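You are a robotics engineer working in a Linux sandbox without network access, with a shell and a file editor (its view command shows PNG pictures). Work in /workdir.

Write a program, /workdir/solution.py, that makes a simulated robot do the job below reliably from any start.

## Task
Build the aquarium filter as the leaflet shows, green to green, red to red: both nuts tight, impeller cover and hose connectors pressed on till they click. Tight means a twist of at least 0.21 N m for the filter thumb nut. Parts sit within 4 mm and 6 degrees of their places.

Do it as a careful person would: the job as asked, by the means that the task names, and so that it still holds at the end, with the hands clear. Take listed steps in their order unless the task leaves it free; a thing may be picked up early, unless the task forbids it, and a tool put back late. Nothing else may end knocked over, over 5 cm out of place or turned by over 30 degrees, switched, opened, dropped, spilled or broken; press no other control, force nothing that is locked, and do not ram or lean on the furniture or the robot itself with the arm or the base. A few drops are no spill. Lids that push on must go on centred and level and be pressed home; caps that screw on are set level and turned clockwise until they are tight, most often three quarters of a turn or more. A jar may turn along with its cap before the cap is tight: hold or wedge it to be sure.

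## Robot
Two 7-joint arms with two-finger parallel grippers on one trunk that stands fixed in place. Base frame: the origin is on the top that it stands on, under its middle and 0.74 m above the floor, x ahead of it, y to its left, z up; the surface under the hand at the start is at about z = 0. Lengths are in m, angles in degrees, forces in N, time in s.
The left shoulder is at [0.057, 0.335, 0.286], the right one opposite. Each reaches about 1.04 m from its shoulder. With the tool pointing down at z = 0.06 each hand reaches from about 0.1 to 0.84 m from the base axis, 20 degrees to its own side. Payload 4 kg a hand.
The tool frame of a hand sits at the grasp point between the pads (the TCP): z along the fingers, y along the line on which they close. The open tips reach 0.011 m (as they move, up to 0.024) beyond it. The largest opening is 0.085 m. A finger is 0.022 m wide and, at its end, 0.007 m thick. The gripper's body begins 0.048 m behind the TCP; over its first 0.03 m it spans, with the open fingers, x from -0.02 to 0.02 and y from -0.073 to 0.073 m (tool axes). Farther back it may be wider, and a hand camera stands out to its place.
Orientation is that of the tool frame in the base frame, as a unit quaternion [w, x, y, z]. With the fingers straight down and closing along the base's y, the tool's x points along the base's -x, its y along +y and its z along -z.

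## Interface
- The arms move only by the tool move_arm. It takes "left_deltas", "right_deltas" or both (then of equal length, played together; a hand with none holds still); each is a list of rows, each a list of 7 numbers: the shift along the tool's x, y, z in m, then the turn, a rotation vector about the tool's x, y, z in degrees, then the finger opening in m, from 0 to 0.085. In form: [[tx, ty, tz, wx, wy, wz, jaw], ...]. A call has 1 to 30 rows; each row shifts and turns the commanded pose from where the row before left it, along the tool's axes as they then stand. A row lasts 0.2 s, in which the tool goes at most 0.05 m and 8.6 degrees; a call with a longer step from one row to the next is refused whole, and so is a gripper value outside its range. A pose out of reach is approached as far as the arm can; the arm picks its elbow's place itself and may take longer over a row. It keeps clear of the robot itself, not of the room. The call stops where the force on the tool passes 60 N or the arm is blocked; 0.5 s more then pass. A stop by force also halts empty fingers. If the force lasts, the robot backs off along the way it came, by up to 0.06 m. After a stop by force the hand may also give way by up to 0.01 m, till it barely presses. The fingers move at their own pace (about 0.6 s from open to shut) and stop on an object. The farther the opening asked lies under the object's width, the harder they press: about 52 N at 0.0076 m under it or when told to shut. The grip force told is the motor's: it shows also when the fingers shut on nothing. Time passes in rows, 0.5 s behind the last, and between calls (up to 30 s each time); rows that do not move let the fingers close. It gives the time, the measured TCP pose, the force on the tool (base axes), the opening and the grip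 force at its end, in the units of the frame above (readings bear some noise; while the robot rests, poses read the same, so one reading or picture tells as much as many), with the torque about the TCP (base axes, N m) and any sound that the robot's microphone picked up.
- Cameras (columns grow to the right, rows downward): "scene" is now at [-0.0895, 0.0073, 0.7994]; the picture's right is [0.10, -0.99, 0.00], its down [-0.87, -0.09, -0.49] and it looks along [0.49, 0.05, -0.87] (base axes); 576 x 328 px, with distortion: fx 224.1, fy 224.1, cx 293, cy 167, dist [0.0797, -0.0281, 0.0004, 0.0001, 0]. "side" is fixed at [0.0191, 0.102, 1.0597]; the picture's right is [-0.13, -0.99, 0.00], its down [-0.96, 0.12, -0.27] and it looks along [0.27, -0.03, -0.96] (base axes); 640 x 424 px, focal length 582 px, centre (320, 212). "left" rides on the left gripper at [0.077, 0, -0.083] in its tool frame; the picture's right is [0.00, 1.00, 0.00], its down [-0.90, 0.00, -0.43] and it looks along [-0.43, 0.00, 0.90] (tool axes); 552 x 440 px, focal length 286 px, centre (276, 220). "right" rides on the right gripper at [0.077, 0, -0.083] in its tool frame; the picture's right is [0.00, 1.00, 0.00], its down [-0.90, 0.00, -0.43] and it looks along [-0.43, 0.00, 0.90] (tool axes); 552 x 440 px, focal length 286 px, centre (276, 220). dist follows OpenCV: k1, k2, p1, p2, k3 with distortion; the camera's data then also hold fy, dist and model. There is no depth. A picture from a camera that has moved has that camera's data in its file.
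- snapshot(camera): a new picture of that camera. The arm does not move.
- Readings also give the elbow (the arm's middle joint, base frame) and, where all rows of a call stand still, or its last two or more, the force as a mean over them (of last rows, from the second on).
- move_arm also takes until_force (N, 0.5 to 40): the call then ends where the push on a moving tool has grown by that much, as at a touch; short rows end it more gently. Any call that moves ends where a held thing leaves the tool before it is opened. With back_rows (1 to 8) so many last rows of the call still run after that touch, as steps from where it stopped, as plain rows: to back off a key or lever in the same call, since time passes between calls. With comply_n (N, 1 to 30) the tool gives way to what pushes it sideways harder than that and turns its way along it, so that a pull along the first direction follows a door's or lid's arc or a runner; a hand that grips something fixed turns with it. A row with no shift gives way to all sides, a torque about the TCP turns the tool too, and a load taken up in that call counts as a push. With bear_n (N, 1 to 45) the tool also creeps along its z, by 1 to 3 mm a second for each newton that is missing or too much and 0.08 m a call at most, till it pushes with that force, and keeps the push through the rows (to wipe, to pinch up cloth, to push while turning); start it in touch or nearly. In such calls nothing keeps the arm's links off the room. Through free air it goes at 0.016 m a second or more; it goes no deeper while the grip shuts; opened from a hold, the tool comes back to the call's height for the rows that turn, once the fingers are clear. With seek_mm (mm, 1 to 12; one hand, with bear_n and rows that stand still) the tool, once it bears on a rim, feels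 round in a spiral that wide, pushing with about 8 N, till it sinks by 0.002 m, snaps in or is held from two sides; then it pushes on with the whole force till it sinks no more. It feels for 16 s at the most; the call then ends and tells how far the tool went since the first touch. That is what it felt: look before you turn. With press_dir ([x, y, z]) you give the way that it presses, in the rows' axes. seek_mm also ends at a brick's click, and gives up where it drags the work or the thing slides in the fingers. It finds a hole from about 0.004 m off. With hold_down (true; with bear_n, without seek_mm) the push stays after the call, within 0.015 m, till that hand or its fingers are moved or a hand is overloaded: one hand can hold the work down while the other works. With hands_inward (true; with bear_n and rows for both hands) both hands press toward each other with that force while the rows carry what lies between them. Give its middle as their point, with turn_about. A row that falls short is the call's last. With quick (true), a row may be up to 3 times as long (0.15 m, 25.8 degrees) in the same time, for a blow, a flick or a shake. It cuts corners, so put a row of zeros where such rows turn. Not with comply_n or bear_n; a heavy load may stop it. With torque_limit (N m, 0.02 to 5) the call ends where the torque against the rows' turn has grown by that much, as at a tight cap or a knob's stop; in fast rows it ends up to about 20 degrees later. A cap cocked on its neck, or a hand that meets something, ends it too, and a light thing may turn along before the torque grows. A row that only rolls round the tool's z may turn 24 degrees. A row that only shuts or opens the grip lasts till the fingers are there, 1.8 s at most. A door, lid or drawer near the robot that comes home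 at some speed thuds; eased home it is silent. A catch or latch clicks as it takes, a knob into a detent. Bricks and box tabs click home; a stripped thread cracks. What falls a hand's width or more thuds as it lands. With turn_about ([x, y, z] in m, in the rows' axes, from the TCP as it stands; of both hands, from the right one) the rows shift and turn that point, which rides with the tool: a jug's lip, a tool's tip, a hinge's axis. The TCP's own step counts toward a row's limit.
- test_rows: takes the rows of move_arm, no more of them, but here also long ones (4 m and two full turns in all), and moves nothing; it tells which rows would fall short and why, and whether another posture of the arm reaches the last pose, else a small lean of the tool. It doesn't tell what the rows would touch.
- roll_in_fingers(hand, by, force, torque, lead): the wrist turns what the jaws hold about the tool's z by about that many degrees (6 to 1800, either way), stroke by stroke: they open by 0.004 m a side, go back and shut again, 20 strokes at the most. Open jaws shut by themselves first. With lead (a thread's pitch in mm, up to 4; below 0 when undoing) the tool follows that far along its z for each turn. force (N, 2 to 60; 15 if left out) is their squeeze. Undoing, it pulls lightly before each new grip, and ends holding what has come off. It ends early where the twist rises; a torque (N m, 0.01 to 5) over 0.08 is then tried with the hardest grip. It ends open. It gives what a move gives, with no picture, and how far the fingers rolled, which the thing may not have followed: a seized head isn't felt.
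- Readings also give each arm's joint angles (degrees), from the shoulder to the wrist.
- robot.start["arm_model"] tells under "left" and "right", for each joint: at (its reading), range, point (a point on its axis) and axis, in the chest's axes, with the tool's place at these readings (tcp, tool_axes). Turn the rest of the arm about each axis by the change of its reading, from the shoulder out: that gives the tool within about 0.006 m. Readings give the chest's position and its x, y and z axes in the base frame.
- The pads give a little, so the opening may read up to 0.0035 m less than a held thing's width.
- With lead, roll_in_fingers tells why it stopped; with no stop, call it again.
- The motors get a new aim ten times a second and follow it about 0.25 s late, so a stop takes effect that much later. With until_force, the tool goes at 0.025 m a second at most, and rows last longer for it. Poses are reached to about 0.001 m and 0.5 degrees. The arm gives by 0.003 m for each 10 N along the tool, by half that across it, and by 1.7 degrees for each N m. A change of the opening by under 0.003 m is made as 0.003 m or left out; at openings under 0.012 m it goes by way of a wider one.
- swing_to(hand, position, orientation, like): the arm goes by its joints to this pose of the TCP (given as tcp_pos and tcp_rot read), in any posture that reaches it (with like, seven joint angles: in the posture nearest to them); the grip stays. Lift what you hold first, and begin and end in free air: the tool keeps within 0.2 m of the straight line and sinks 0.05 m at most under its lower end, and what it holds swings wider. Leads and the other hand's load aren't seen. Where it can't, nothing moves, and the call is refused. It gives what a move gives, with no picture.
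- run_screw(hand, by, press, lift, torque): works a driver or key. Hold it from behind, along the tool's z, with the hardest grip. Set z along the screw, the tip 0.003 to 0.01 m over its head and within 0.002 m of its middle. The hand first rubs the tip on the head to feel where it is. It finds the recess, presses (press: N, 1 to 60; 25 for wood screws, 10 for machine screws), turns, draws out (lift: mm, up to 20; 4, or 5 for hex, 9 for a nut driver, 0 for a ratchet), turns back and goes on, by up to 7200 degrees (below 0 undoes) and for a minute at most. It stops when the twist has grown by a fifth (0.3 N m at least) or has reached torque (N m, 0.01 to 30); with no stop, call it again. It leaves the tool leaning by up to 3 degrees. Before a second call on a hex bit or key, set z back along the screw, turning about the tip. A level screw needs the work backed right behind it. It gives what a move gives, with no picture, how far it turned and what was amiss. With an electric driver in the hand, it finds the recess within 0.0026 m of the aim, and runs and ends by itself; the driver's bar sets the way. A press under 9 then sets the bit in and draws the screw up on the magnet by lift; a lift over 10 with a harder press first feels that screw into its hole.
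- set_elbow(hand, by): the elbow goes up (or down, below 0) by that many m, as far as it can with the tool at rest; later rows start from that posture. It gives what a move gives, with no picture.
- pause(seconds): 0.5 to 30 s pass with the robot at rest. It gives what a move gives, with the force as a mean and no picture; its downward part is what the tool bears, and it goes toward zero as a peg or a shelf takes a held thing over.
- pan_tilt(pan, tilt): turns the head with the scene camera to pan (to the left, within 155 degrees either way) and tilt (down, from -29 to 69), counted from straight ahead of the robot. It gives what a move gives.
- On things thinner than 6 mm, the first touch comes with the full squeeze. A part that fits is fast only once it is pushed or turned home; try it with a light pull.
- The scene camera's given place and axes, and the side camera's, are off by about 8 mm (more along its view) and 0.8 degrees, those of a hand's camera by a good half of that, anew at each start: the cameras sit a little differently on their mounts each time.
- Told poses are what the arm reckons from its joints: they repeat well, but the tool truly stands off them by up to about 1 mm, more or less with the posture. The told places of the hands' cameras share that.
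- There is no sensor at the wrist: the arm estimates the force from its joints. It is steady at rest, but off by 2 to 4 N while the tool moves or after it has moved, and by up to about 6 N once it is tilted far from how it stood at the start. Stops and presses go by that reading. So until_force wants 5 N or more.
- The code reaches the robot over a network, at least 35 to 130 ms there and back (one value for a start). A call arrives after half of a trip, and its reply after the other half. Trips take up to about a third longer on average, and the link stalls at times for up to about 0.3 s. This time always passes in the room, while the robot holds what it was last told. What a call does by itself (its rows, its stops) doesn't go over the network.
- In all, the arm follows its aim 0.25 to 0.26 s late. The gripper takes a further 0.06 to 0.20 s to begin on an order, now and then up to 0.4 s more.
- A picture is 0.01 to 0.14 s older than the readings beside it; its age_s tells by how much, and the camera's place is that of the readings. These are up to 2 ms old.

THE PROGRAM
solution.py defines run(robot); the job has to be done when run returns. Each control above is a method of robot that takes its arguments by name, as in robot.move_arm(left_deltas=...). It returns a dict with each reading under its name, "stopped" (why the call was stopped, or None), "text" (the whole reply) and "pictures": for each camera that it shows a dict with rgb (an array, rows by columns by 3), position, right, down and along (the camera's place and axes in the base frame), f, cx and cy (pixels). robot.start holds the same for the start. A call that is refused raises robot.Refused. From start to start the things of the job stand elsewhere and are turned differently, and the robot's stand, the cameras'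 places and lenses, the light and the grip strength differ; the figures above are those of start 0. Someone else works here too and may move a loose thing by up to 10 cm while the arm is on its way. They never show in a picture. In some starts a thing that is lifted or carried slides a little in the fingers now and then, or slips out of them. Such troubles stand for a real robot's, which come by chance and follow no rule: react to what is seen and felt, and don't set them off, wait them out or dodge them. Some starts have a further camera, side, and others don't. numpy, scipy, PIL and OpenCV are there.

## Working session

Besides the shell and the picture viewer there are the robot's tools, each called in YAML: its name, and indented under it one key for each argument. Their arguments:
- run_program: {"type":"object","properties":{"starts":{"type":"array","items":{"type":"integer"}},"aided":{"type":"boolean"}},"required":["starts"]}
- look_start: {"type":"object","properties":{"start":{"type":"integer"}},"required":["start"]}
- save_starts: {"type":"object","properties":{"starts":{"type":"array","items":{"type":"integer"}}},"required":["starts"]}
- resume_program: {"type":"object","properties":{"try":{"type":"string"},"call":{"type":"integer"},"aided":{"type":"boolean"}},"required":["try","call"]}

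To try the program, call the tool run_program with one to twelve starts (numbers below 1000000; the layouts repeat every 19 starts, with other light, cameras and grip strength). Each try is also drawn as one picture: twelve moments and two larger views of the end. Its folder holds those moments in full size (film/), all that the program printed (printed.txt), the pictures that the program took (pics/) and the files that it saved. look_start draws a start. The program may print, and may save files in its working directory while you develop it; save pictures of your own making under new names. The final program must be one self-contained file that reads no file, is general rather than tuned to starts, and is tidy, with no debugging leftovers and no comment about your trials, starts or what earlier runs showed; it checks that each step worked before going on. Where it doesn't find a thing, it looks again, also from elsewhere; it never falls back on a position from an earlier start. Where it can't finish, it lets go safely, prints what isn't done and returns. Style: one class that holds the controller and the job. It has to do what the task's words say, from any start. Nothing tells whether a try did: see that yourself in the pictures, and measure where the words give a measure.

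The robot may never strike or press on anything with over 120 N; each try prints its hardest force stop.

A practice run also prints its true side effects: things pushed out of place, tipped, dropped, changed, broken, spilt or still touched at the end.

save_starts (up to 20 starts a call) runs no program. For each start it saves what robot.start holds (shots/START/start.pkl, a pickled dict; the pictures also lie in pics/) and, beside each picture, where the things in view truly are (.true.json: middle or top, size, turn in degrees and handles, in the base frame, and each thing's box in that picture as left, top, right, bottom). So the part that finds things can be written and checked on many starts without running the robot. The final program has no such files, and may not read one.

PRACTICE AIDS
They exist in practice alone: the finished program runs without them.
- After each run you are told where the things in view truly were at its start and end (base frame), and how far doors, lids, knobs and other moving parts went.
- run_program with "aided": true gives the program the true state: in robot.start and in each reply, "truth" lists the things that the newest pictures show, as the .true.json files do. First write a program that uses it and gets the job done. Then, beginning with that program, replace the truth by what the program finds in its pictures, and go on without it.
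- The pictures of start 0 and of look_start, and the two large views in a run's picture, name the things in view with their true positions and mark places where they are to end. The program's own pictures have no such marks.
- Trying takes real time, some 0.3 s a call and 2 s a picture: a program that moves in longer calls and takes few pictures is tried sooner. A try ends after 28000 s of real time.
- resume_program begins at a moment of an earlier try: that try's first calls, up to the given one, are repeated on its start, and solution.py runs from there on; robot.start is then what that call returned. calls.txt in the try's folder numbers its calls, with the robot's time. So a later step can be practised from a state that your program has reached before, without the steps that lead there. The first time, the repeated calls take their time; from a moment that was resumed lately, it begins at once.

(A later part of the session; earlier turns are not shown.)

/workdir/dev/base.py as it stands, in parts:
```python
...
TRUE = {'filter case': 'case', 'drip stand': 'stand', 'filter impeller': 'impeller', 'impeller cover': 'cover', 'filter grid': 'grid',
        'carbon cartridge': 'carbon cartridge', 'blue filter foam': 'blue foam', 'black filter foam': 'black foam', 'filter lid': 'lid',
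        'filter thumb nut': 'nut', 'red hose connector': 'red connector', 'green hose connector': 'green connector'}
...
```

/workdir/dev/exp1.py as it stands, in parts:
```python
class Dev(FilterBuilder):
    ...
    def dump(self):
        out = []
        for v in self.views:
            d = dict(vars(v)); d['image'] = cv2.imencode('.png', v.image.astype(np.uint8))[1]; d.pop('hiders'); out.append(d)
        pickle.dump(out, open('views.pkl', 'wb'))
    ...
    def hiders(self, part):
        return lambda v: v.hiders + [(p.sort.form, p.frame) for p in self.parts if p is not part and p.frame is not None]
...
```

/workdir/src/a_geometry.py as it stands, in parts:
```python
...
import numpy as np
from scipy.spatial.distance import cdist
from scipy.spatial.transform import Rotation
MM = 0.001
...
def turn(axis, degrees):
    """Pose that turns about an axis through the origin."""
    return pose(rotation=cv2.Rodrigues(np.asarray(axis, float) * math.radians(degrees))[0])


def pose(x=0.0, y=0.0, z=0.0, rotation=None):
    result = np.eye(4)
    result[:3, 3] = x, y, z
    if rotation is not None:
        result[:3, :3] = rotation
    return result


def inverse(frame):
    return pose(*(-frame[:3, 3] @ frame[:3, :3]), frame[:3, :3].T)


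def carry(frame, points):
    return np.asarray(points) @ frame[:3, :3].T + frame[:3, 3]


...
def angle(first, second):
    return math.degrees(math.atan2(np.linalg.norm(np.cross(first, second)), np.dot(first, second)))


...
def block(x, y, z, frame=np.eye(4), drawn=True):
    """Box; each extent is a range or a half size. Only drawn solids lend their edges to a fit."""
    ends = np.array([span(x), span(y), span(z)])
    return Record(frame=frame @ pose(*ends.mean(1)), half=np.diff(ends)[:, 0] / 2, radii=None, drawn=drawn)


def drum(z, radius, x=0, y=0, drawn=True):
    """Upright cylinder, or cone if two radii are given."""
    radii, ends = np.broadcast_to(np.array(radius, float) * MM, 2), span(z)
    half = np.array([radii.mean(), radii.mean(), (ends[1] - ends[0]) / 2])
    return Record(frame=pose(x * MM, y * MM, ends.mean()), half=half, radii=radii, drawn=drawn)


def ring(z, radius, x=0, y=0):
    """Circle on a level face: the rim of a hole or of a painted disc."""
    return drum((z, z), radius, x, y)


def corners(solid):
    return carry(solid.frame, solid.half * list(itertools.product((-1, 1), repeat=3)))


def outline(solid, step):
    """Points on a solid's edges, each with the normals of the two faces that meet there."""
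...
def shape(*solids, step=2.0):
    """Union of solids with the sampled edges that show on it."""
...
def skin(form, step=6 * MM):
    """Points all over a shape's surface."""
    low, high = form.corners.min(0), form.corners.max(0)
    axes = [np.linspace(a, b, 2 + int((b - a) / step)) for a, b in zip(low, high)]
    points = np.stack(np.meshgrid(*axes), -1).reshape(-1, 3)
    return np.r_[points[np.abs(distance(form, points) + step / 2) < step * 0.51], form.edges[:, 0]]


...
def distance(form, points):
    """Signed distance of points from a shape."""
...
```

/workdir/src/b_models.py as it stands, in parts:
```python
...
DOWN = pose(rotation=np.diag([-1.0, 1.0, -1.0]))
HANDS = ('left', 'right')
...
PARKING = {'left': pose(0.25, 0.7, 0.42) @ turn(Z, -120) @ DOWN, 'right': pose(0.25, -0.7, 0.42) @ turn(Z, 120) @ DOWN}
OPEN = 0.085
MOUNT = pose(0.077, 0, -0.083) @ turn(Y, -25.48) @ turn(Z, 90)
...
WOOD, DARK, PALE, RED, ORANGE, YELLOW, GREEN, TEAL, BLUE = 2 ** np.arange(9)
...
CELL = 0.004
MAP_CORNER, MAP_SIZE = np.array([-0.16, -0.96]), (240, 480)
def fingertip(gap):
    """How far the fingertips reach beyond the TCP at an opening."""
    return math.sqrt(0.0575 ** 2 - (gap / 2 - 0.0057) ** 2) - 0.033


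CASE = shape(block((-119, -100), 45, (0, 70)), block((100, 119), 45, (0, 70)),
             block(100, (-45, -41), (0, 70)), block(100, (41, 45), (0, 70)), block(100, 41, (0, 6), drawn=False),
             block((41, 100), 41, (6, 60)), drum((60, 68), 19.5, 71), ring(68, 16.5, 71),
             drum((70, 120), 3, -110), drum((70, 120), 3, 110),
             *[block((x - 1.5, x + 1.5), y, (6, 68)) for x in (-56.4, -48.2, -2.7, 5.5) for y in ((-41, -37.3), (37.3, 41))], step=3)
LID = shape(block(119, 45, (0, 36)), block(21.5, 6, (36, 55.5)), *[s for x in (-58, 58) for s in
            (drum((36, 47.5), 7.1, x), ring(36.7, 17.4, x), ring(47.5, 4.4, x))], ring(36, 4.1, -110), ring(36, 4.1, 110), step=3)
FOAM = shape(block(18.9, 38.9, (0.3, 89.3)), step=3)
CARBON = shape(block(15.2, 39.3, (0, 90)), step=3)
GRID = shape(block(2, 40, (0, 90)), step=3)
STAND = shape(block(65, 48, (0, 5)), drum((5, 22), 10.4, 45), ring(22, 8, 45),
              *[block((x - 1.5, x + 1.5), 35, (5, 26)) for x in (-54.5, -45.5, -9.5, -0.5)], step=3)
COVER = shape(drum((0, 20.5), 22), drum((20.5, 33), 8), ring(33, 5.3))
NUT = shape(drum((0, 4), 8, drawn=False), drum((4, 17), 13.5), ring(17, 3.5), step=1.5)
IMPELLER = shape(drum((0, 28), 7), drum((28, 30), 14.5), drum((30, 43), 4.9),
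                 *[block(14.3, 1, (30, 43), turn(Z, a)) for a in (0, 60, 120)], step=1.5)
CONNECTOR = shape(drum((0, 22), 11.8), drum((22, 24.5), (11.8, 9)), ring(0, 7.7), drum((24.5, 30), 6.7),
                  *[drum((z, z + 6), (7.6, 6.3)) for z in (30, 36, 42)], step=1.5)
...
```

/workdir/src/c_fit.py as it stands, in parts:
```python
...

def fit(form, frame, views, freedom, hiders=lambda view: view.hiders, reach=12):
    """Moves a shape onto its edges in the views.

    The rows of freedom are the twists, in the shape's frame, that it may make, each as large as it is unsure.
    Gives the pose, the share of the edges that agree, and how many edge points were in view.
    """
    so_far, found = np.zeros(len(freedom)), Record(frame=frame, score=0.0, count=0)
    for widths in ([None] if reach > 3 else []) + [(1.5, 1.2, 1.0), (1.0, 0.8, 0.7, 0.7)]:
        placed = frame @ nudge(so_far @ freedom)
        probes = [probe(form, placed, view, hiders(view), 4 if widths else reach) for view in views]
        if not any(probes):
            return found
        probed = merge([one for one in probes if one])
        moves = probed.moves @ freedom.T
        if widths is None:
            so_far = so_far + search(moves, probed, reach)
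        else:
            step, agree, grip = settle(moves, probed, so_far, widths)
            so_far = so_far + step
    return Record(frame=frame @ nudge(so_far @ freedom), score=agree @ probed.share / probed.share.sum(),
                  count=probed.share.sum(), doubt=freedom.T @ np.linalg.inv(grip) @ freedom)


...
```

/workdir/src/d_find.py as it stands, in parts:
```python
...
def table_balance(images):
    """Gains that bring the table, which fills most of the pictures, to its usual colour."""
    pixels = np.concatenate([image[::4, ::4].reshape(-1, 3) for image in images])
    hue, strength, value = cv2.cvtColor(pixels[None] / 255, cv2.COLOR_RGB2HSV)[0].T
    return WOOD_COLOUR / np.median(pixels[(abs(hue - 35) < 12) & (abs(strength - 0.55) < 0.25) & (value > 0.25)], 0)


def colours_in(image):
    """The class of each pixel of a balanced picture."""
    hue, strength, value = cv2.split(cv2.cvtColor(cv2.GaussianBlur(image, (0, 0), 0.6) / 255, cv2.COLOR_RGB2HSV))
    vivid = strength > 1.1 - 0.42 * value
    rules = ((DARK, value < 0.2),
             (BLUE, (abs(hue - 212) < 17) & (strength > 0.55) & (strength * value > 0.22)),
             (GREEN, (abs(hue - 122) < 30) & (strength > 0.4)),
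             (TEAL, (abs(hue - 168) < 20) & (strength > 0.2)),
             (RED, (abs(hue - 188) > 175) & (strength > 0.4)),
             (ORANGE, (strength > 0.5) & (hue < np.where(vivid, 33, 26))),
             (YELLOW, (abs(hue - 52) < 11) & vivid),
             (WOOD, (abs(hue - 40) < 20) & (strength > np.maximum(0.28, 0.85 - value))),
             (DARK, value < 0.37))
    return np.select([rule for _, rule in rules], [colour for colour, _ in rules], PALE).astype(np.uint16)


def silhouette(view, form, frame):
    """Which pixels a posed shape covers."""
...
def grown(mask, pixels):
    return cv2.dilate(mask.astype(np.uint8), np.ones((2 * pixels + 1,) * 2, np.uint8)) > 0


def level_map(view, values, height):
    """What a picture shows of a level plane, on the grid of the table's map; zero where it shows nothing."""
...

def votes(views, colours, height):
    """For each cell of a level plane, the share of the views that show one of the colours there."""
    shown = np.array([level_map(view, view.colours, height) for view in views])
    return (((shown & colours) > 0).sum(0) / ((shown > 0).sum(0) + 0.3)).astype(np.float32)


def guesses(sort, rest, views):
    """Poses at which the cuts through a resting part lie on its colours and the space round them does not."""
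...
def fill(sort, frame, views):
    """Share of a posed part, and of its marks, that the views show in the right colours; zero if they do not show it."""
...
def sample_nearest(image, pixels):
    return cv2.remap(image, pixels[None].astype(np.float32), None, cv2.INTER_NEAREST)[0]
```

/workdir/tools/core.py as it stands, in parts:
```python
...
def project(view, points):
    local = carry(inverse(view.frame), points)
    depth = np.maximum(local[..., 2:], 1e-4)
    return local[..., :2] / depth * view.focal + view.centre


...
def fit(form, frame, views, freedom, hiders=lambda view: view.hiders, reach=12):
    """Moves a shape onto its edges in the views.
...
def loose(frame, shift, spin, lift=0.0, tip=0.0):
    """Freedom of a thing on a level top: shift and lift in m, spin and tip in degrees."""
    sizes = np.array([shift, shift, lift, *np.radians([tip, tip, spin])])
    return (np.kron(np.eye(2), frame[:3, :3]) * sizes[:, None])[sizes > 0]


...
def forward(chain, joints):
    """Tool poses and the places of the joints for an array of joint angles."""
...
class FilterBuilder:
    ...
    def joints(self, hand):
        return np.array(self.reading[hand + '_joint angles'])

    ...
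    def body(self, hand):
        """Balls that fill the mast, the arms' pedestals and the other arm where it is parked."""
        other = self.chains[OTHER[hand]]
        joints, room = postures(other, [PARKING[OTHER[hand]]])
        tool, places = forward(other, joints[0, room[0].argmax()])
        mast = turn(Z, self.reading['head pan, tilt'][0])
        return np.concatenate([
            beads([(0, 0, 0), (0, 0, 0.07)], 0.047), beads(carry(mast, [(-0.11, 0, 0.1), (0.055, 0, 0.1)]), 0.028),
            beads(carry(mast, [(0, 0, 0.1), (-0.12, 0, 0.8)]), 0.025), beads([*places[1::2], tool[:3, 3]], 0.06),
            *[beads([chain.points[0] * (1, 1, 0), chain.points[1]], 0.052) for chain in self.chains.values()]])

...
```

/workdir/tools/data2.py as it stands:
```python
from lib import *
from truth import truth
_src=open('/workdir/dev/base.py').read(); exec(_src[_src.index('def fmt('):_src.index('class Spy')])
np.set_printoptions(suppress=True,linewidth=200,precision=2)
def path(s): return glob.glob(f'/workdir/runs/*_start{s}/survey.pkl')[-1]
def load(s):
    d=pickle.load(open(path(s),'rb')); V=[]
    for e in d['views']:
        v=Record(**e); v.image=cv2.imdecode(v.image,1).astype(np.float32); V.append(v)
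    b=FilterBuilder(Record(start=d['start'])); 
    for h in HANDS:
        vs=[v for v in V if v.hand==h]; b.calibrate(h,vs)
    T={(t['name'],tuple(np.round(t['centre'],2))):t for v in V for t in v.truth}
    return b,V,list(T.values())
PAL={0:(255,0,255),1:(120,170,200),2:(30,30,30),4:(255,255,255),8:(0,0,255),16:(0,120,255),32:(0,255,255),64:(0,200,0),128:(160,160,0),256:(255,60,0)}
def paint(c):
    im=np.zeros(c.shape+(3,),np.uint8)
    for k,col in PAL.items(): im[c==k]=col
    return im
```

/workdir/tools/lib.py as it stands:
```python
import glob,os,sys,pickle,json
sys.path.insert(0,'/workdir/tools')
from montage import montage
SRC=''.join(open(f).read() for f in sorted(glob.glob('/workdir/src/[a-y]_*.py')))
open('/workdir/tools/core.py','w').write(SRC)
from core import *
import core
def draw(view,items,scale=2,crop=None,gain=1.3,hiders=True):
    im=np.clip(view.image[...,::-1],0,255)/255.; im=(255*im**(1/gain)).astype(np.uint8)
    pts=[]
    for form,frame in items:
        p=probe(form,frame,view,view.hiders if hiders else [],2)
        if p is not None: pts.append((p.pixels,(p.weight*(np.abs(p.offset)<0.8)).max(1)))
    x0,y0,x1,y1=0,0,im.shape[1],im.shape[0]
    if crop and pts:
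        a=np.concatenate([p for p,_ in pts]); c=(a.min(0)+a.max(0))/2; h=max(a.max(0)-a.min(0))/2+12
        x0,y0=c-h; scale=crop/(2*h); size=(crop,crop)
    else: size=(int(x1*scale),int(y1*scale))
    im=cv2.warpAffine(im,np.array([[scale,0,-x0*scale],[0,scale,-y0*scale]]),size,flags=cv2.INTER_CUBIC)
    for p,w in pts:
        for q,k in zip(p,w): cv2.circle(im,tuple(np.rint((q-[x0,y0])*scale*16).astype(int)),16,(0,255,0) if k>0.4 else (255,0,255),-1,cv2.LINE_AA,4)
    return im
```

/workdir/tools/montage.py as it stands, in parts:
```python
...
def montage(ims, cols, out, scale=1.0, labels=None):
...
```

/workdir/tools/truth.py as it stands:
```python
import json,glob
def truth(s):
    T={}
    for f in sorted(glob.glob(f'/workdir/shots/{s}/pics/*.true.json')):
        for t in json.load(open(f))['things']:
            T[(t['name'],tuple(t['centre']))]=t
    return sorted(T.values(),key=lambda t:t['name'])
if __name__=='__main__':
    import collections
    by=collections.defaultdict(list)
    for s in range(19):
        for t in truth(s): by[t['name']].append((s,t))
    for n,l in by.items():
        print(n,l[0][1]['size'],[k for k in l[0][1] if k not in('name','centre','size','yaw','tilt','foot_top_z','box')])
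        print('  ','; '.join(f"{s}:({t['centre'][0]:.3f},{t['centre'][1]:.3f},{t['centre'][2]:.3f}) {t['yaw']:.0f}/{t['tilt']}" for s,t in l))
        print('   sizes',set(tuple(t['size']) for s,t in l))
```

View /workdir/view/a.png

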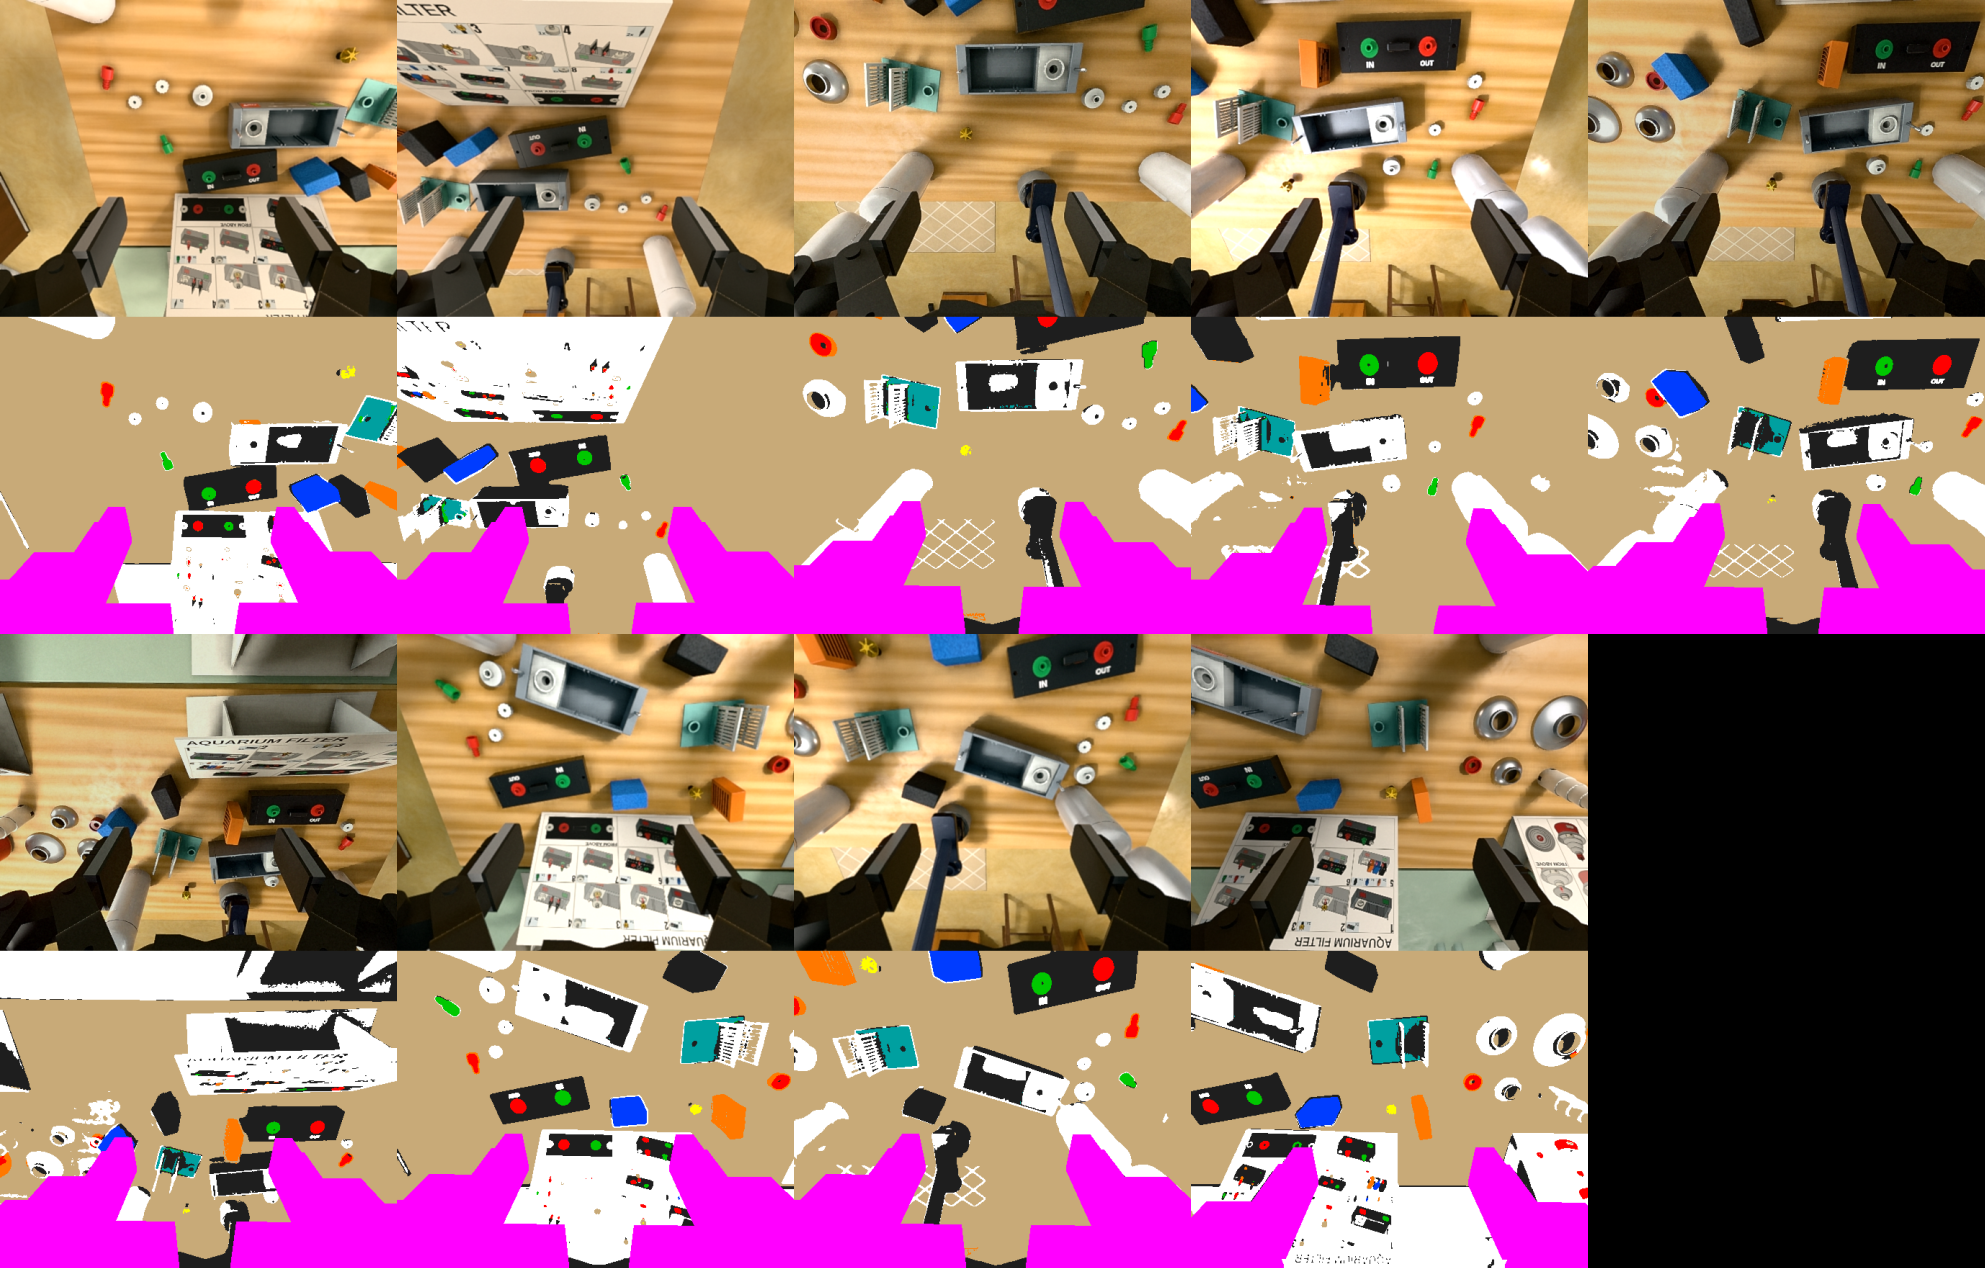

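```bash
cd /workdir && sed -i 's/(strength > np.maximum(0.28, 0.85 - value))/(strength > np.maximum(0.3, 0.8 - value \/ 2))/' src/d_find.py && cat > src/f_parts.py <<'E'


# ---------------------------------------------------------------- the parts and their places

def grips(width, tip, squeeze, leans, yaws=(0,), fits=True):
    """Ways to hold a part, each with the tool's pose in the part's frame.

    The fingers close on the width, by squeeze more than that, and reach down to the height tip (all in mm).
    They lean about the line on which they close. With a grip that fits, the part can go into the filter.
    """
    made = []
    for yaw, lean in itertools.product(yaws, {sign * lean for lean in leans for sign in (1, -1)}):
        corner = BITE * abs(math.cos(math.radians(lean))) + 11 * MM * abs(math.sin(math.radians(lean)))
        frame = turn(Z, yaw) @ pose(z=tip * MM + corner) @ turn(Y, lean) @ pose(z=fingertip(width * MM) - BITE) @ DOWN
        made.append(Record(frame=frame, width=width * MM, squeeze=squeeze * MM, lean=abs(lean), fits=fits))
    return made


def kind(form, colours, marks=(), tilts=(), yaws=(0,), holds=(), entry=0):
    """A sort of part: how it looks, how it can lie, and how it is held.

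    Marks are colours with points that show them. Turned by the yaws it looks the same; a plain box does so upside
    down too. Entry is how far (mm) over its seat it first meets the filter.
    """
    points, twins = skin(form), [turn(Z, yaw) for yaw in yaws]
    low, high = form.corners.min(0), form.corners.max(0)
    inner = points[distance(form, points) < -MM]
    upright = list(twins)
    if len(form.solids) == 1:
        twins += [twin @ pose(z=low[2] + high[2]) @ turn(Y, 180) for twin in upright]
    rests = [pose(*-carry(tilt, (low + high) / 2)[:2], -carry(tilt, form.edges[:, 0])[:, 2].min()) @ tilt
             for tilt in [np.eye(4), *tilts]]
    return Record(form=form, skin=points, colours=colours, marks=[(colours, inner[::1 + len(inner) // 150]), *marks],
                  rests=rests, twins=twins, upright=upright, grips=holds, entry=entry * MM, round=len(yaws) > 6)


def circle(z, radius, x=0):
    return outline(ring(z, radius, x), 0.005)[:, 0]


def medium(form, colours, thickness, squeeze):
    return kind(form, colours, tilts=(turn(Y, 90), turn(X, 90)), yaws=(0, 180), entry=90,
                holds=grips(78.7, 70, squeeze, (0, 15, 30, 45)) + grips(thickness, 65, squeeze, (0, 30, 45), (90,), False))


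def connector(colours):
    return kind(CONNECTOR, colours, tilts=[turn(Y, 101)], yaws=ALL_ROUND, entry=11,
                holds=grips(15, 26, 6, [0]) + grips(23.6, 1.5, 4, (20, 40, 50, 60), fits=False))


ALL_ROUND = range(0, 360, 30)
TUMBLING = (20, 35, 45, 55, 90, 135)
KINDS = {
    'case': kind(CASE, PALE | DARK),
    'lid': kind(LID, DARK | RED | GREEN, [(RED, circle(37, 12, 58)), (GREEN, circle(37, 12, -58))],
                (turn(X, 90), turn(X, -90)), holds=grips(43, 38, 7, (0, 15, 30, 45), (90, 270)), entry=50),
    'stand': kind(STAND, TEAL),
    'carbon cartridge': medium(CARBON, ORANGE, 30.4, 3),
    'blue foam': medium(FOAM, BLUE, 38.8, 14),
    'black foam': medium(FOAM, DARK, 38.8, 14),
    'grid': kind(GRID, PALE, tilts=[turn(Y, 90)], yaws=(0, 180), holds=grips(80, 70, 3, (0, 15, 30, 45)), entry=64),
    'cover': kind(COVER, PALE, tilts=[turn(Y, tilt) for tilt in (90, 138, 180)], yaws=ALL_ROUND, entry=15,
                  holds=grips(16, 21.5, 6, [0]) + grips(44, 1.5, 4, TUMBLING, fits=False)),
    'nut': kind(NUT, PALE, tilts=(turn(Y, 90), turn(Y, 180)), yaws=ALL_ROUND, entry=14,
                holds=grips(27, 4, 4, [0]) + grips(27, 1.5, 4, TUMBLING, fits=False)),
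    'impeller': kind(IMPELLER, YELLOW | DARK, [(YELLOW, circle(35, 7))], (turn(Y, 76), turn(Y, 180)), range(0, 360, 60),
                     grips(26, 36, 2.5, [0]) + grips(28, 20, 5, TUMBLING, fits=False), entry=36),
    'red connector': connector(RED),
    'green connector': connector(GREEN),
}
STAND_SLOTS = (pose(-5 * MM, 0, 5 * MM), pose(-50 * MM, 0, 5 * MM))
LEAFLET = [('impeller', 71, 32.5), ('cover', 71, 60.5), ('grid', 1.4, 6), ('grid', -52.3, 6), ('carbon cartridge', 24, 6),
           ('blue foam', -25.4, 6), ('black foam', -79, 6), ('lid', 0, 70), ('nut', 110, 106), ('nut', -110, 106),
           ('red connector', 58, 106.7), ('green connector', -58, 106.7)]


def raised(frame, height):
    return pose(z=height) @ frame


def at_height(frame, height):
    return raised(frame, height - frame[2, 3])


def beads(points, radius):
    """Balls (x, y, z, radius) strung closely along a line through the points."""
    string = np.concatenate([np.linspace(a, b, 2 + int(np.linalg.norm(np.subtract(b, a)) / 0.02))
                             for a, b in itertools.pairwise(points)])
    return np.c_[string, np.full(len(string), radius)]


def clearance(form, frames, balls):
    """How far the shape keeps from the balls, at each of its poses."""
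    low, high = form.corners.min(0), form.corners.max(0)
    gaps = []
    for frame in frames:
        local = carry(inverse(frame), balls[:, :3])
        near = (np.maximum(low - local, local - high).max(1) - balls[:, 3]) < 0.04
        gaps.append((distance(form, local[near]) - balls[near, 3]).min(initial=0.04))
    return np.array(gaps)
E
sed -i 's/^OPEN = 0.085/OPEN = 0.085\nBITE = 0.008/' src/b_models.py
cat > tools/det1.py <<'E'
from data2 import *
import time
def prep(s):
    b,V,T=load(s)
    for h in HANDS:
        g=table_balance([w.image for w in V if w.hand==h])
        for v in V:
            if v.hand==h: v.colours=colours_in(v.image*g); v.colours[grown(silhouette(v,*v.hiders[0]),3)]=0
    return b,V,T
def nearest(V,f,n=5):
    def q(v):
        l=carry(inverse(v.frame),f[:3,3]); p=project(v,f[:3,3][None]); return np.linalg.norm(l)+10*(sample_nearest(v.colours,p)[0]==0)
    return [v for v in sorted(V,key=q)[:n] if q(v)<5]
if __name__=='__main__':
  for s in map(int,sys.argv[1:]):
    b,V,T=prep(s); found=[]; t0=time.process_time()
    for name,sort in KINDS.items():
        if name=='grid': continue
        tr=[np.array(t['centre']) for t in T if TRUE.get(t['name'])==name]
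        G=[(g,fill(sort,f,V),f,k) for k,r in enumerate(sort.rests) for g,f in guesses(sort,r,V)]
        G.sort(key=lambda a:-a[0]-a[1]); R=[]
        for g,fl,f,k in G[:8]:
            vs=nearest(V,f)
            r=fit(sort.form,f,vs,loose(f,0.004,0 if sort.round and k==0 else 8 if len(sort.skin)<1500 else 3),lambda v:v.hiders+found,8)
            c=carry(r.frame,(sort.form.corners.min(0)+sort.form.corners.max(0))/2); e=min([np.linalg.norm(c-t) for t in tr]+[9])*1e3
            R.append((r.score+fill(sort,r.frame,vs),'g%.2f f%.2f e%.2f r%d %s|'%(g,fill(sort,r.frame,vs),r.score,k,'%.0f'%e),r.frame))
        R.sort(key=lambda a:-a[0]); print(s,name[:6],*[r[1] for r in R[:6]])
        found.append((sort.form,R[0][2]))
        for v in V: v.colours[grown(silhouette(v,sort.form,R[0][2]),1)&((v.colours&sort.colours)>0)]=0 if name!='nut' else v.colours[0,0]*0
    print('time',time.process_time()-t0)
E
cd tools && OMP_NUM_THREADS=1 python3 det1.py 19 23
```

```text
19 case g0.66 f0.99 e0.71 r0 2| g0.66 f1.00 e0.55 r0 2| g0.44 f0.98 e0.37 r0 682| g0.44 f0.97 e0.36 r0 684| g0.46 f0.93 e0.34 r0 271| g0.46 f0.92 e0.35 r0 271|
19 lid g0.69 f0.99 e0.71 r0 1| g0.45 f0.99 e0.26 r1 23| g0.69 f0.33 e0.71 r0 1| g0.45 f0.53 e0.20 r2 24| g0.36 f0.48 e0.22 r0 879| g0.35 f0.47 e0.22 r0 879|
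19 stand g0.39 f0.66 e0.62 r0 1| g0.38 f0.79 e0.31 r0 28| g0.37 f0.68 e0.32 r0 31| g0.39 f0.20 e0.53 r0 1| g0.37 f0.21 e0.32 r0 31| g0.38 f0.00 e0.35 r0 32|
19 carbon g0.65 f1.00 e0.70 r0 1| g0.65 f1.00 e0.70 r0 1| g0.61 f0.97 e0.46 r2 8| g0.61 f0.91 e0.44 r2 8| g0.42 f0.68 e0.31 r1 34| g0.42 f0.63 e0.31 r1 34|
19 blue f g0.62 f1.00 e0.70 r0 1| g0.62 f1.00 e0.70 r0 1| g0.60 f0.99 e0.46 r2 9| g0.60 f0.95 e0.43 r2 9| g0.43 f0.64 e0.31 r1 28| g0.43 f0.67 e0.29 r1 27|
19 black  g0.67 f1.00 e0.71 r0 1| g0.67 f1.00 e0.71 r0 1| g0.63 f1.00 e0.49 r2 8| g0.63 f0.91 e0.41 r2 9| g0.45 f0.95 e0.30 r0 551| g0.45 f0.92 e0.33 r0 559|
19 cover g0.80 f0.95 e0.76 r0 1| g0.80 f0.95 e0.75 r0 1| g0.68 f1.00 e0.48 r3 799| g0.74 f0.95 e0.52 r3 1| g0.68 f1.00 e0.47 r3 799| g0.74 f0.95 e0.51 r3 1|
19 nut g0.82 f0.98 e0.57 r2 1| g0.82 f0.99 e0.56 r0 5| g0.82 f0.98 e0.57 r0 5| g0.82 f0.98 e0.57 r2 1| g0.82 f0.98 e0.55 r0 5| g0.82 f0.98 e0.55 r0 5|
19 impell g0.47 f0.81 e0.66 r0 1| g0.47 f0.81 e0.66 r0 1| g0.52 f0.47 e0.30 r1 464| g0.52 f0.50 e0.23 r0 459| g0.52 f0.48 e0.24 r1 460| g0.52 f0.45 e0.25 r0 448|
19 red co g0.58 f0.97 e0.64 r1 1| g0.45 f0.98 e0.25 r0 1178| g0.45 f0.98 e0.25 r0 1177| g0.48 f0.96 e0.22 r1 1130| g0.48 f0.91 e0.20 r1 1122| g0.59 f0.62 e0.47 r1 817|
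19 green  g0.58 f0.96 e0.64 r1 1| g0.41 f0.94 e0.37 r0 18| g0.41 f0.94 e0.37 r0 18| g0.58 f0.72 e0.33 r1 4| g0.32 f0.36 e0.40 r0 256| g0.32 f0.32 e0.36 r0 250|
time 20.197423347999997
23 case g0.67 f1.00 e0.62 r0 1| g0.67 f1.00 e0.49 r0 1| g0.44 f0.97 e0.34 r0 341| g0.43 f0.95 e0.35 r0 753| g0.43 f0.93 e0.34 r0 749| g0.44 f0.93 e0.32 r0 345|
23 lid g0.65 f0.88 e0.61 r0 2| g0.36 f0.83 e0.26 r2 17| g0.36 f0.73 e0.28 r1 25| g0.65 f0.28 e0.60 r0 2| g0.36 f0.54 e0.24 r1 18| g0.36 f0.50 e0.21 r0 905|
23 stand g0.42 f0.97 e0.23 r0 38| g0.42 f0.56 e0.57 r0 1| g0.42 f0.31 e0.45 r0 2| g0.42 f0.00 e0.26 r0 31|
23 carbon g0.60 f0.98 e0.62 r0 1| g0.60 f0.98 e0.62 r0 1| g0.59 f0.97 e0.45 r2 9| g0.59 f0.90 e0.42 r2 8| g0.43 f0.54 e0.24 r1 31| g0.43 f0.49 e0.22 r1 30|
23 blue f g0.65 f1.00 e0.61 r0 1| g0.65 f0.99 e0.61 r0 1| g0.61 f0.99 e0.35 r2 7| g0.61 f0.86 e0.34 r2 7| g0.49 f0.70 e0.26 r1 27| g0.49 f0.66 e0.26 r1 28|
23 black  g0.68 f1.00 e0.70 r0 1| g0.68 f1.00 e0.70 r0 1| g0.65 f0.98 e0.36 r2 9| g0.45 f0.94 e0.32 r2 455| g0.45 f0.97 e0.29 r2 454| g0.45 f0.94 e0.31 r0 464|
23 cover g0.78 f0.97 e0.66 r0 1| g0.78 f0.97 e0.66 r0 1| g0.70 f0.97 e0.46 r3 2| g0.63 f1.00 e0.42 r0 812| g0.66 f0.97 e0.45 r2 4| g0.63 f1.00 e0.40 r0 811|
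23 nut g0.85 f1.00 e0.53 r2 1| g0.85 f1.00 e0.52 r2 1| g0.85 f1.00 e0.52 r0 5| g0.82 f1.00 e0.52 r2 1| g0.85 f1.00 e0.51 r0 5| g0.82 f1.00 e0.51 r2 1|
23 impell g0.54 f0.50 e0.34 r1 901| g0.51 f0.50 e0.32 r2 374| g0.51 f0.50 e0.31 r2 380| g0.54 f0.47 e0.32 r1 896| g0.55 f0.49 e0.29 r1 384| g0.53 f0.47 e0.26 r0 368|
23 red co g0.59 f0.97 e0.53 r1 1| g0.47 f0.99 e0.21 r1 1180| g0.46 f0.99 e0.20 r1 1107| g0.47 f0.92 e0.25 r1 1175| g0.46 f0.94 e0.22 r1 1107| g0.50 f0.98 e0.18 r1 1174|
23 green  g0.63 f0.98 e0.50 r1 1| g0.46 f0.94 e0.32 r0 16| g0.46 f0.94 e0.29 r0 14| g0.63 f0.70 e0.35 r1 5| g0.31 f0.19 e0.33 r0 287| g0.31 f0.17 e0.34 r0 288|
time 19.854648315000002
```

```bash
cd /workdir && python3 - <<'E'
s=open('src/f_parts.py').read()
a=s.index('def kind('); b=s.index('STAND_SLOTS')
s=s[:a]+'''def kind(form, colours, marks=(), tilts=(), yaws=(0,), holds=(), entry=0):
    """A sort of part: how it looks, how it can lie, and how it is held.

    Marks are colours with the shapes that show them. Turned by the yaws it looks the same, and a plain box does so
    upside down too. Entry is how far (mm) over its seat it first meets the filter.
    """
    rim = np.concatenate([outline(solid, 0.002)[:, 0] for solid in form.solids])
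    middle, upright = (rim.min(0) + rim.max(0)) / 2, [turn(Z, yaw) for yaw in yaws]
    overturned = [twin @ pose(z=2 * middle[2]) @ turn(Y, 180) for twin in upright if len(form.solids) == 1]
    rests = [pose(*-carry(tilt, middle)[:2], -carry(tilt, rim)[:, 2].min()) @ tilt for tilt in (np.eye(4), *tilts)]
    return Record(form=form, skin=skin(form), middle=middle, size=np.linalg.norm((rim - middle), axis=1).max(),
                  colours=colours, marks=[(shown, skin(mark)) for shown, mark in ((colours, form), *marks)], rests=rests,
                  upright=upright, twins=upright + overturned, round=len(yaws) > 6, grips=holds, entry=entry * MM)


def medium(form, colours, thickness, squeeze):
    return kind(form, colours, tilts=(turn(Y, 90), turn(X, 90)), yaws=(0, 180), entry=90,
                holds=grips(78.7, 70, squeeze, (0, 15, 30, 45)) + grips(thickness, 65, squeeze, (0, 30, 45), [90], False))


def connector(colours):
    return kind(CONNECTOR, colours, tilts=[turn(Y, 101)], yaws=ALL_ROUND, entry=11,
                holds=grips(15, 26, 6, [0]) + grips(23.6, 1.5, 4, (20, 40, 50, 60), fits=False))


ALL_ROUND = range(0, 360, 30)
TUMBLING = (20, 35, 45, 55, 90, 135)
KINDS = {
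    'case': kind(CASE, PALE | DARK),
    'lid': kind(LID, DARK | RED | GREEN, [(RED, shape(drum((36, 38), 16, 58))), (GREEN, shape(drum((36, 38), 16, -58)))],
                (turn(X, 90), turn(X, -90)), holds=grips(43, 38, 7, (0, 15, 30, 45), (90, 270)), entry=50),
    'carbon cartridge': medium(CARBON, ORANGE, 30.4, 3),
    'blue foam': medium(FOAM, BLUE, 38.8, 14),
    'black foam': medium(FOAM, DARK, 38.8, 14),
    'stand': kind(STAND, TEAL | PALE | DARK, [(TEAL, shape(block((5, 65), 48, (0, 5))))]),
    'grid': kind(GRID, PALE | DARK, tilts=[turn(Y, 90)], yaws=(0, 180), holds=grips(80, 70, 3, (0, 15, 30, 45)), entry=64),
    'cover': kind(COVER, PALE, tilts=[turn(Y, tilt) for tilt in (90, 138, 180)], yaws=ALL_ROUND, entry=15,
                  holds=grips(16, 21.5, 6, [0]) + grips(44, 1.5, 4, TUMBLING, fits=False)),
    'nut': kind(NUT, PALE, tilts=(turn(Y, 90), turn(Y, 180)), yaws=ALL_ROUND, entry=14,
                holds=grips(27, 4, 4, [0]) + grips(27, 1.5, 4, TUMBLING, fits=False)),
    'impeller': kind(IMPELLER, YELLOW | DARK, [(YELLOW, shape(drum((28, 43), 12)))], (turn(Y, 76), turn(Y, 180)),
                     range(0, 360, 60), grips(26, 36, 2.5, [0]) + grips(28, 20, 5, TUMBLING, fits=False), entry=36),
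    'red connector': connector(RED),
    'green connector': connector(GREEN),
}
'''+s[b:]
open('src/f_parts.py','w').write(s)
s=open('src/d_find.py').read()
s=s[:s.index('def votes(')]+'''def count_views(views, colours, height):
    """For each cell of a level plane, how many views show one of the colours there, and how many show it at all."""
    shown = np.array([level_map(view, view.colours, height) for view in views])
    return ((shown & colours) > 0).sum(0), (shown > 0).sum(0)


def guesses(sort, rest, views):
    """Poses at which cuts through a resting part lie on its colours while the space round them does not."""
    reach, cuts = round(sort.size / CELL) + 4, []
    for colours, points in sort.marks:
        points = carry(rest, points)
        for height in np.quantile(points[:, 2], (0.15, 0.85)):
            cut = np.zeros((2 * reach + 1,) * 2, np.float32)
            near = np.rint(16 * (points[np.abs(points[:, 2] - height) < 0.006, :2] / CELL + reach))
            cv2.fillConvexPoly(cut, cv2.convexHull(near.astype(np.int32)), 1, shift=4)
            around = grown(cut, 3) & ~grown(cut, 1)
            hits, seen = count_views(views, colours, height)
            cuts.append((np.float32(hits / (seen + 0.5)), np.float32(cut / cut.sum() - 0.7 * around / around.sum())))
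    yaws = range(0, 360, 10 if reach < 20 else 6)
    turns = [cv2.getRotationMatrix2D((reach, reach), -yaw, 1) for yaw in yaws]
    scores = np.array([sum(cv2.filter2D(votes, -1, cv2.warpAffine(cut, turned, cut.shape)) for votes, cut in cuts)
                       for turned in turns]) / len(cuts)
    best = scores.max(0)
    peaks = np.argwhere((best == cv2.dilate(best, np.ones((7, 7)))) & (best > 0.2))
    for row, column in sorted(peaks, key=lambda peak: -best[tuple(peak)])[:6]:
        place = pose(*MAP_CORNER + CELL * np.array([column, row])) @ turn(Z, yaws[scores[:, row, column].argmax()])
        yield best[row, column], place @ rest
        if len(sort.twins) == 1 or (rest[2, 2] < 0.9 and len(sort.form.solids) > 1 and rest[2, 2] > -0.9):
            yield best[row, column], place @ turn(Z, 180) @ rest


def colours_at(view, points):
    return cv2.remap(view.colours, project(view, points)[None].astype(np.float32), None, cv2.INTER_NEAREST)[0]


def fill(sort, frame, views):
    """Share of a posed part and of its marks that the views show in the right colours."""
    shares = []
    for colours, points in sort.marks:
        inner = carry(frame, 0.8 * points[::1 + len(points) // 200] + 0.2 * points.mean(0))
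        shown = np.concatenate([colours_at(view, inner) for view in views])
        shares.append(((shown & colours) > 0).sum() / max(1, (shown > 0).sum()))
    return np.mean(shares)


def is_upright(frame):
    return frame[2, 2] > 0.9


def match(sort, frame, views, shift, spin, lift=0.0, tip=0.0, reach=12):
    """Fits a part near a pose on the views that show it best, and tells whether it is there."""
    points = carry(frame, sort.skin[::7])
    worth = [(colours_at(view, points) > 0).mean() / np.linalg.norm(view.frame[:3, 3] - frame[:3, 3]) for view in views]
    views = [views[k] for k in np.argsort(worth)[::-1][:5] if worth[k] >= 0.3 * max(worth)]
    spin = 0 if sort.round and abs(frame[2, 2]) > 0.9 else spin
    found = fit(sort.form, frame, views, loose(frame, shift, spin, lift, tip), reach)
    found.fill = fill(sort, found.frame, views)
    found.there = found.score > 0.42 and found.fill > 0.6
    return found


def hunt(sort, views, more=()):
    """Looks all over the views for a part in any way that it can lie, and at some more poses."""
    ranked = sorted((guess for rest in sort.rests for guess in guesses(sort, rest, views)),
                    key=lambda guess: -guess[0] - fill(sort, guess[1], views))
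    matches = [match(sort, frame, views, 0.004, min(12, 0.35 / sort.size), reach=8)
               for frame in [*more, *(frame for _, frame in ranked[:6])]]
    return max((found for found in matches if found.there), key=lambda found: found.score + found.fill / 2, default=None)


def wipe(views, form, frame):
    """Takes a known thing out of the views, so that it is not found again."""
    for view in views:
        view.colours[grown(silhouette(view, form, frame), 2)] = 0
        view.hiders.append((form, frame))


def leftovers(views):
    """Balls on the surface of all that still stands out from the table in the views."""
    heights, solid = np.arange(0.008, 0.3, 2 * CELL), []
    for height in heights:
        wood, seen = count_views(views, WOOD, height)
        solid.append(cv2.morphologyEx(np.uint8((seen - wood >= 2) & (wood <= 0.2 * seen)), cv2.MORPH_OPEN, np.ones((3, 3))))
    solid = np.array(solid)[:, ::2, ::2] > 0
    pieces = ndimage.label(solid)[0]
    solid &= np.isin(pieces, pieces[0])
    level, row, column = np.nonzero(solid & ~ndimage.binary_erosion(solid, border_value=1))
    return np.c_[MAP_CORNER + 2 * CELL * np.c_[column, row], heights[level], np.full(len(level), 1.5 * CELL)]
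'''
open('src/d_find.py','w').write(s)
s=open('src/a_geometry.py').read()
s=s.replace("from scipy.spatial.distance","from scipy import ndimage\nfrom scipy.spatial.distance")
open('src/a_geometry.py','w').write(s)
s=open('src/c_fit.py').read()
s=s.replace("def fit(form, frame, views, freedom, hiders=lambda view: view.hiders, reach=12):","def fit(form, frame, views, freedom, reach=12):").replace("hiders(view), 4 if","view.hiders, 4 if")
open('src/c_fit.py','w').write(s)
E
cat > tools/det1.py <<'E'
from data2 import *
import time
def prep(s):
    b,V,T=load(s)
    for h in HANDS:
        g=table_balance([w.image for w in V if w.hand==h])
        for v in V:
            if v.hand==h:
                v.colours=colours_in(v.image*g); v.colours[grown(silhouette(v,*v.hiders[0]),3)]=0
                mast=turn(Z,b.reading['head pan, tilt'][0])
                B=np.concatenate([beads([(0, 0, 0), (0, 0, 0.07)], 0.047), beads(carry(mast, [(-0.11, 0, 0.1), (0.055, 0, 0.1)]), 0.028),beads(carry(mast, [(0, 0, 0.1), (-0.12, 0, 0.8)]), 0.025)]+[beads([b.chains[k].points[0]*(1,1,0),*forward(b.chains[k],v.joints[k])[1][1:6]],0.05) for k in HANDS])
                L=carry(inverse(v.frame),B[:,:3]); ok=L[:,2]>0.12
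                for p,l,r in zip(project(v,B[ok,:3]),L[ok],B[ok,3]): cv2.circle(v.colours,np.rint(p).astype(int).tolist(),round(v.focal*r*np.linalg.norm(l)/l[2]**2),0,-1)
    return b,V,T
if __name__=='__main__':
  ims=[]
  for s in map(int,sys.argv[1:]):
    b,V,T=prep(s); t0=time.process_time(); line=[]; P={}
    for name in list(KINDS)[:7]+['grid','cover','nut']+list(KINDS)[8:]:
        sort=KINDS[name]; tr=[np.array(t['centre']) for t in T if TRUE.get(t['name'])==name]
        r=hunt(sort,V,[P['stand']@x for x in STAND_SLOTS] if name=='grid' else [])
        if r is None: line.append(name[:4]+' NONE'); continue
        P[name]=r.frame; c=carry(r.frame,sort.middle); e=min([np.linalg.norm(c-t) for t in tr]+[9])*1e3
        line.append('%s %.0f/%.0f t%.0f %s'%(name[:4],r.score*100,r.fill*100,angle(r.frame[:3,2],Z),'%.0f'%e if e<3.5 else '***%.0f'%e))
        wipe(V,sort.form,r.frame)
    C=leftovers(V); print(s,'|'.join(line).replace(' t0',''),len(C),'%.0fs'%(time.process_time()-t0),flush=True)
    H=np.zeros((240,120),np.float32); ij=np.rint((C[:,:2]-MAP_CORNER)/0.008).astype(int); np.maximum.at(H,(ij[:,1],ij[:,0]),C[:,2])
    im=cv2.resize(cv2.applyColorMap((H/0.3*255).astype(np.uint8),cv2.COLORMAP_TURBO),None,fx=3,fy=3,interpolation=cv2.INTER_NEAREST)
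    for t in T:
        q=carry(pose(*t['centre'][:2])@turn(Z,t['yaw']),np.array([[-1,-1,0],[1,-1,0],[1,1,0],[-1,1,0]])*np.array(t['size'])/2)
        cv2.polylines(im,[np.rint((q[:,:2]-MAP_CORNER)/0.008*3+1).astype(np.int32)],True,(255,255,255),1)
    ims.append(im)
  pickle.dump(ims,open('/tmp/ims%s.pkl'%sys.argv[1],'wb'))
E
cd tools && (OMP_NUM_THREADS=1 python3 det1.py 19 20 21 22 23 & OMP_NUM_THREADS=1 python3 det1.py 24 25 26 27 28; wait) && python3 -c "
from lib import *
montage(pickle.load(open('/tmp/ims19.pkl','rb'))+pickle.load(open('/tmp/ims24.pkl','rb')),5,'/workdir/view/a.png',1,list(range(19,29)))"
```

```text
19 case 72/99 1|lid 71/99 1|carb 68/100 1|blue 65/100 1|blac 71/100 1|stan 63/84 1|grid 67/100 2|grid 69/97 2|cove 75/93 1|nut 77/99 1|nut 76/99 1|impe 66/74 1|red  64/93 t101 1|gree 64/97 t101 1 16514 30s
24 case 66/100 1|lid 75/96 0|carb 71/93 0|blue 70/100 1|blac 70/100 1|stan 60/78 1|grid 79/94 2|grid 75/100 1|cove 73/94 1|nut 76/98 1|nut 75/99 1|impe NONE|red  66/91 t101 1|gree 70/94 t101 1 36188 31s
20 case 73/99 1|lid 65/98 1|carb 69/90 1|blue 78/95 2|blac 73/100 1|stan 52/86 1|grid 71/95 1|grid 64/98 1|cove 72/93 2|nut 69/99 1|nut 68/97 2|impe NONE|red  63/93 t101 2|gree 61/96 t101 1 17001 31s
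25 case 67/100 1|lid 66/99 0|carb 66/100 1|blue 72/100 1|blac 66/100 1|stan 49/90 0|grid 72/98 2|grid 68/100 1|cove 74/94 1|nut 79/99 1|nut 68/99 1|impe NONE|red  71/93 t101 1|gree 68/97 t101 1 15366 32s
21 case 77/94 0|lid 73/98 1|carb 63/98 1|blue 81/100 1|blac 77/99 1|stan 59/87 2|grid 68/100 3|grid 65/100 3|cove 63/89 1|nut 77/91 1|nut 75/95 1|impe NONE|red  71/96 t101 2|gree 63/97 t101 1 35921 29s
26 case 64/100 1|lid 66/94 1|carb 57/94 1|blue 54/93 2|blac 44/95 ***9|stan 51/92 3|grid 65/97 3|grid 62/99 ***4|cove 52/100 t180 ***716|nut 78/97 2|nut 60/91 1|impe NONE|red  NONE|gree 66/98 t101 1 23279 30s
22 case 64/99 1|lid 58/98 2|carb 67/95 1|blue 65/98 1|blac 65/100 1|stan 61/85 0|grid 63/100 3|grid 59/98 2|cove 61/92 1|nut 65/96 1|nut 65/93 1|impe NONE|red  61/92 t101 1|gree 58/93 t101 2 30714 29s
27 case 66/100 1|lid 67/89 1|carb 73/100 1|blue 64/100 1|blac 72/100 1|stan 56/92 1|grid 74/100 2|grid 70/95 0|cove 69/95 1|nut 70/99 1|nut 66/99 1|impe 68/63 2|red  58/89 t101 1|gree 54/99 t101 1 26100 30s
23 case 63/100 1|lid 58/88 1|carb 67/98 1|blue 61/99 1|blac 61/100 1|stan 56/95 1|grid 74/99 2|grid 56/100 1|cove 61/97 1|nut 70/100 2|nut 62/99 1|impe NONE|red  53/94 t101 1|gree 46/95 t101 1 22664 30s
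28 case 70/100 2|lid 70/86 1|carb 59/100 2|blue 58/100 3|blac 50/100 1|stan 45/89 2|grid 64/96 3|grid 65/89 ***4|cove 73/96 2|nut 80/99 1|nut 70/99 2|impe NONE|red  73/95 t101 1|gree 65/98 t101 1 19842 30s
```

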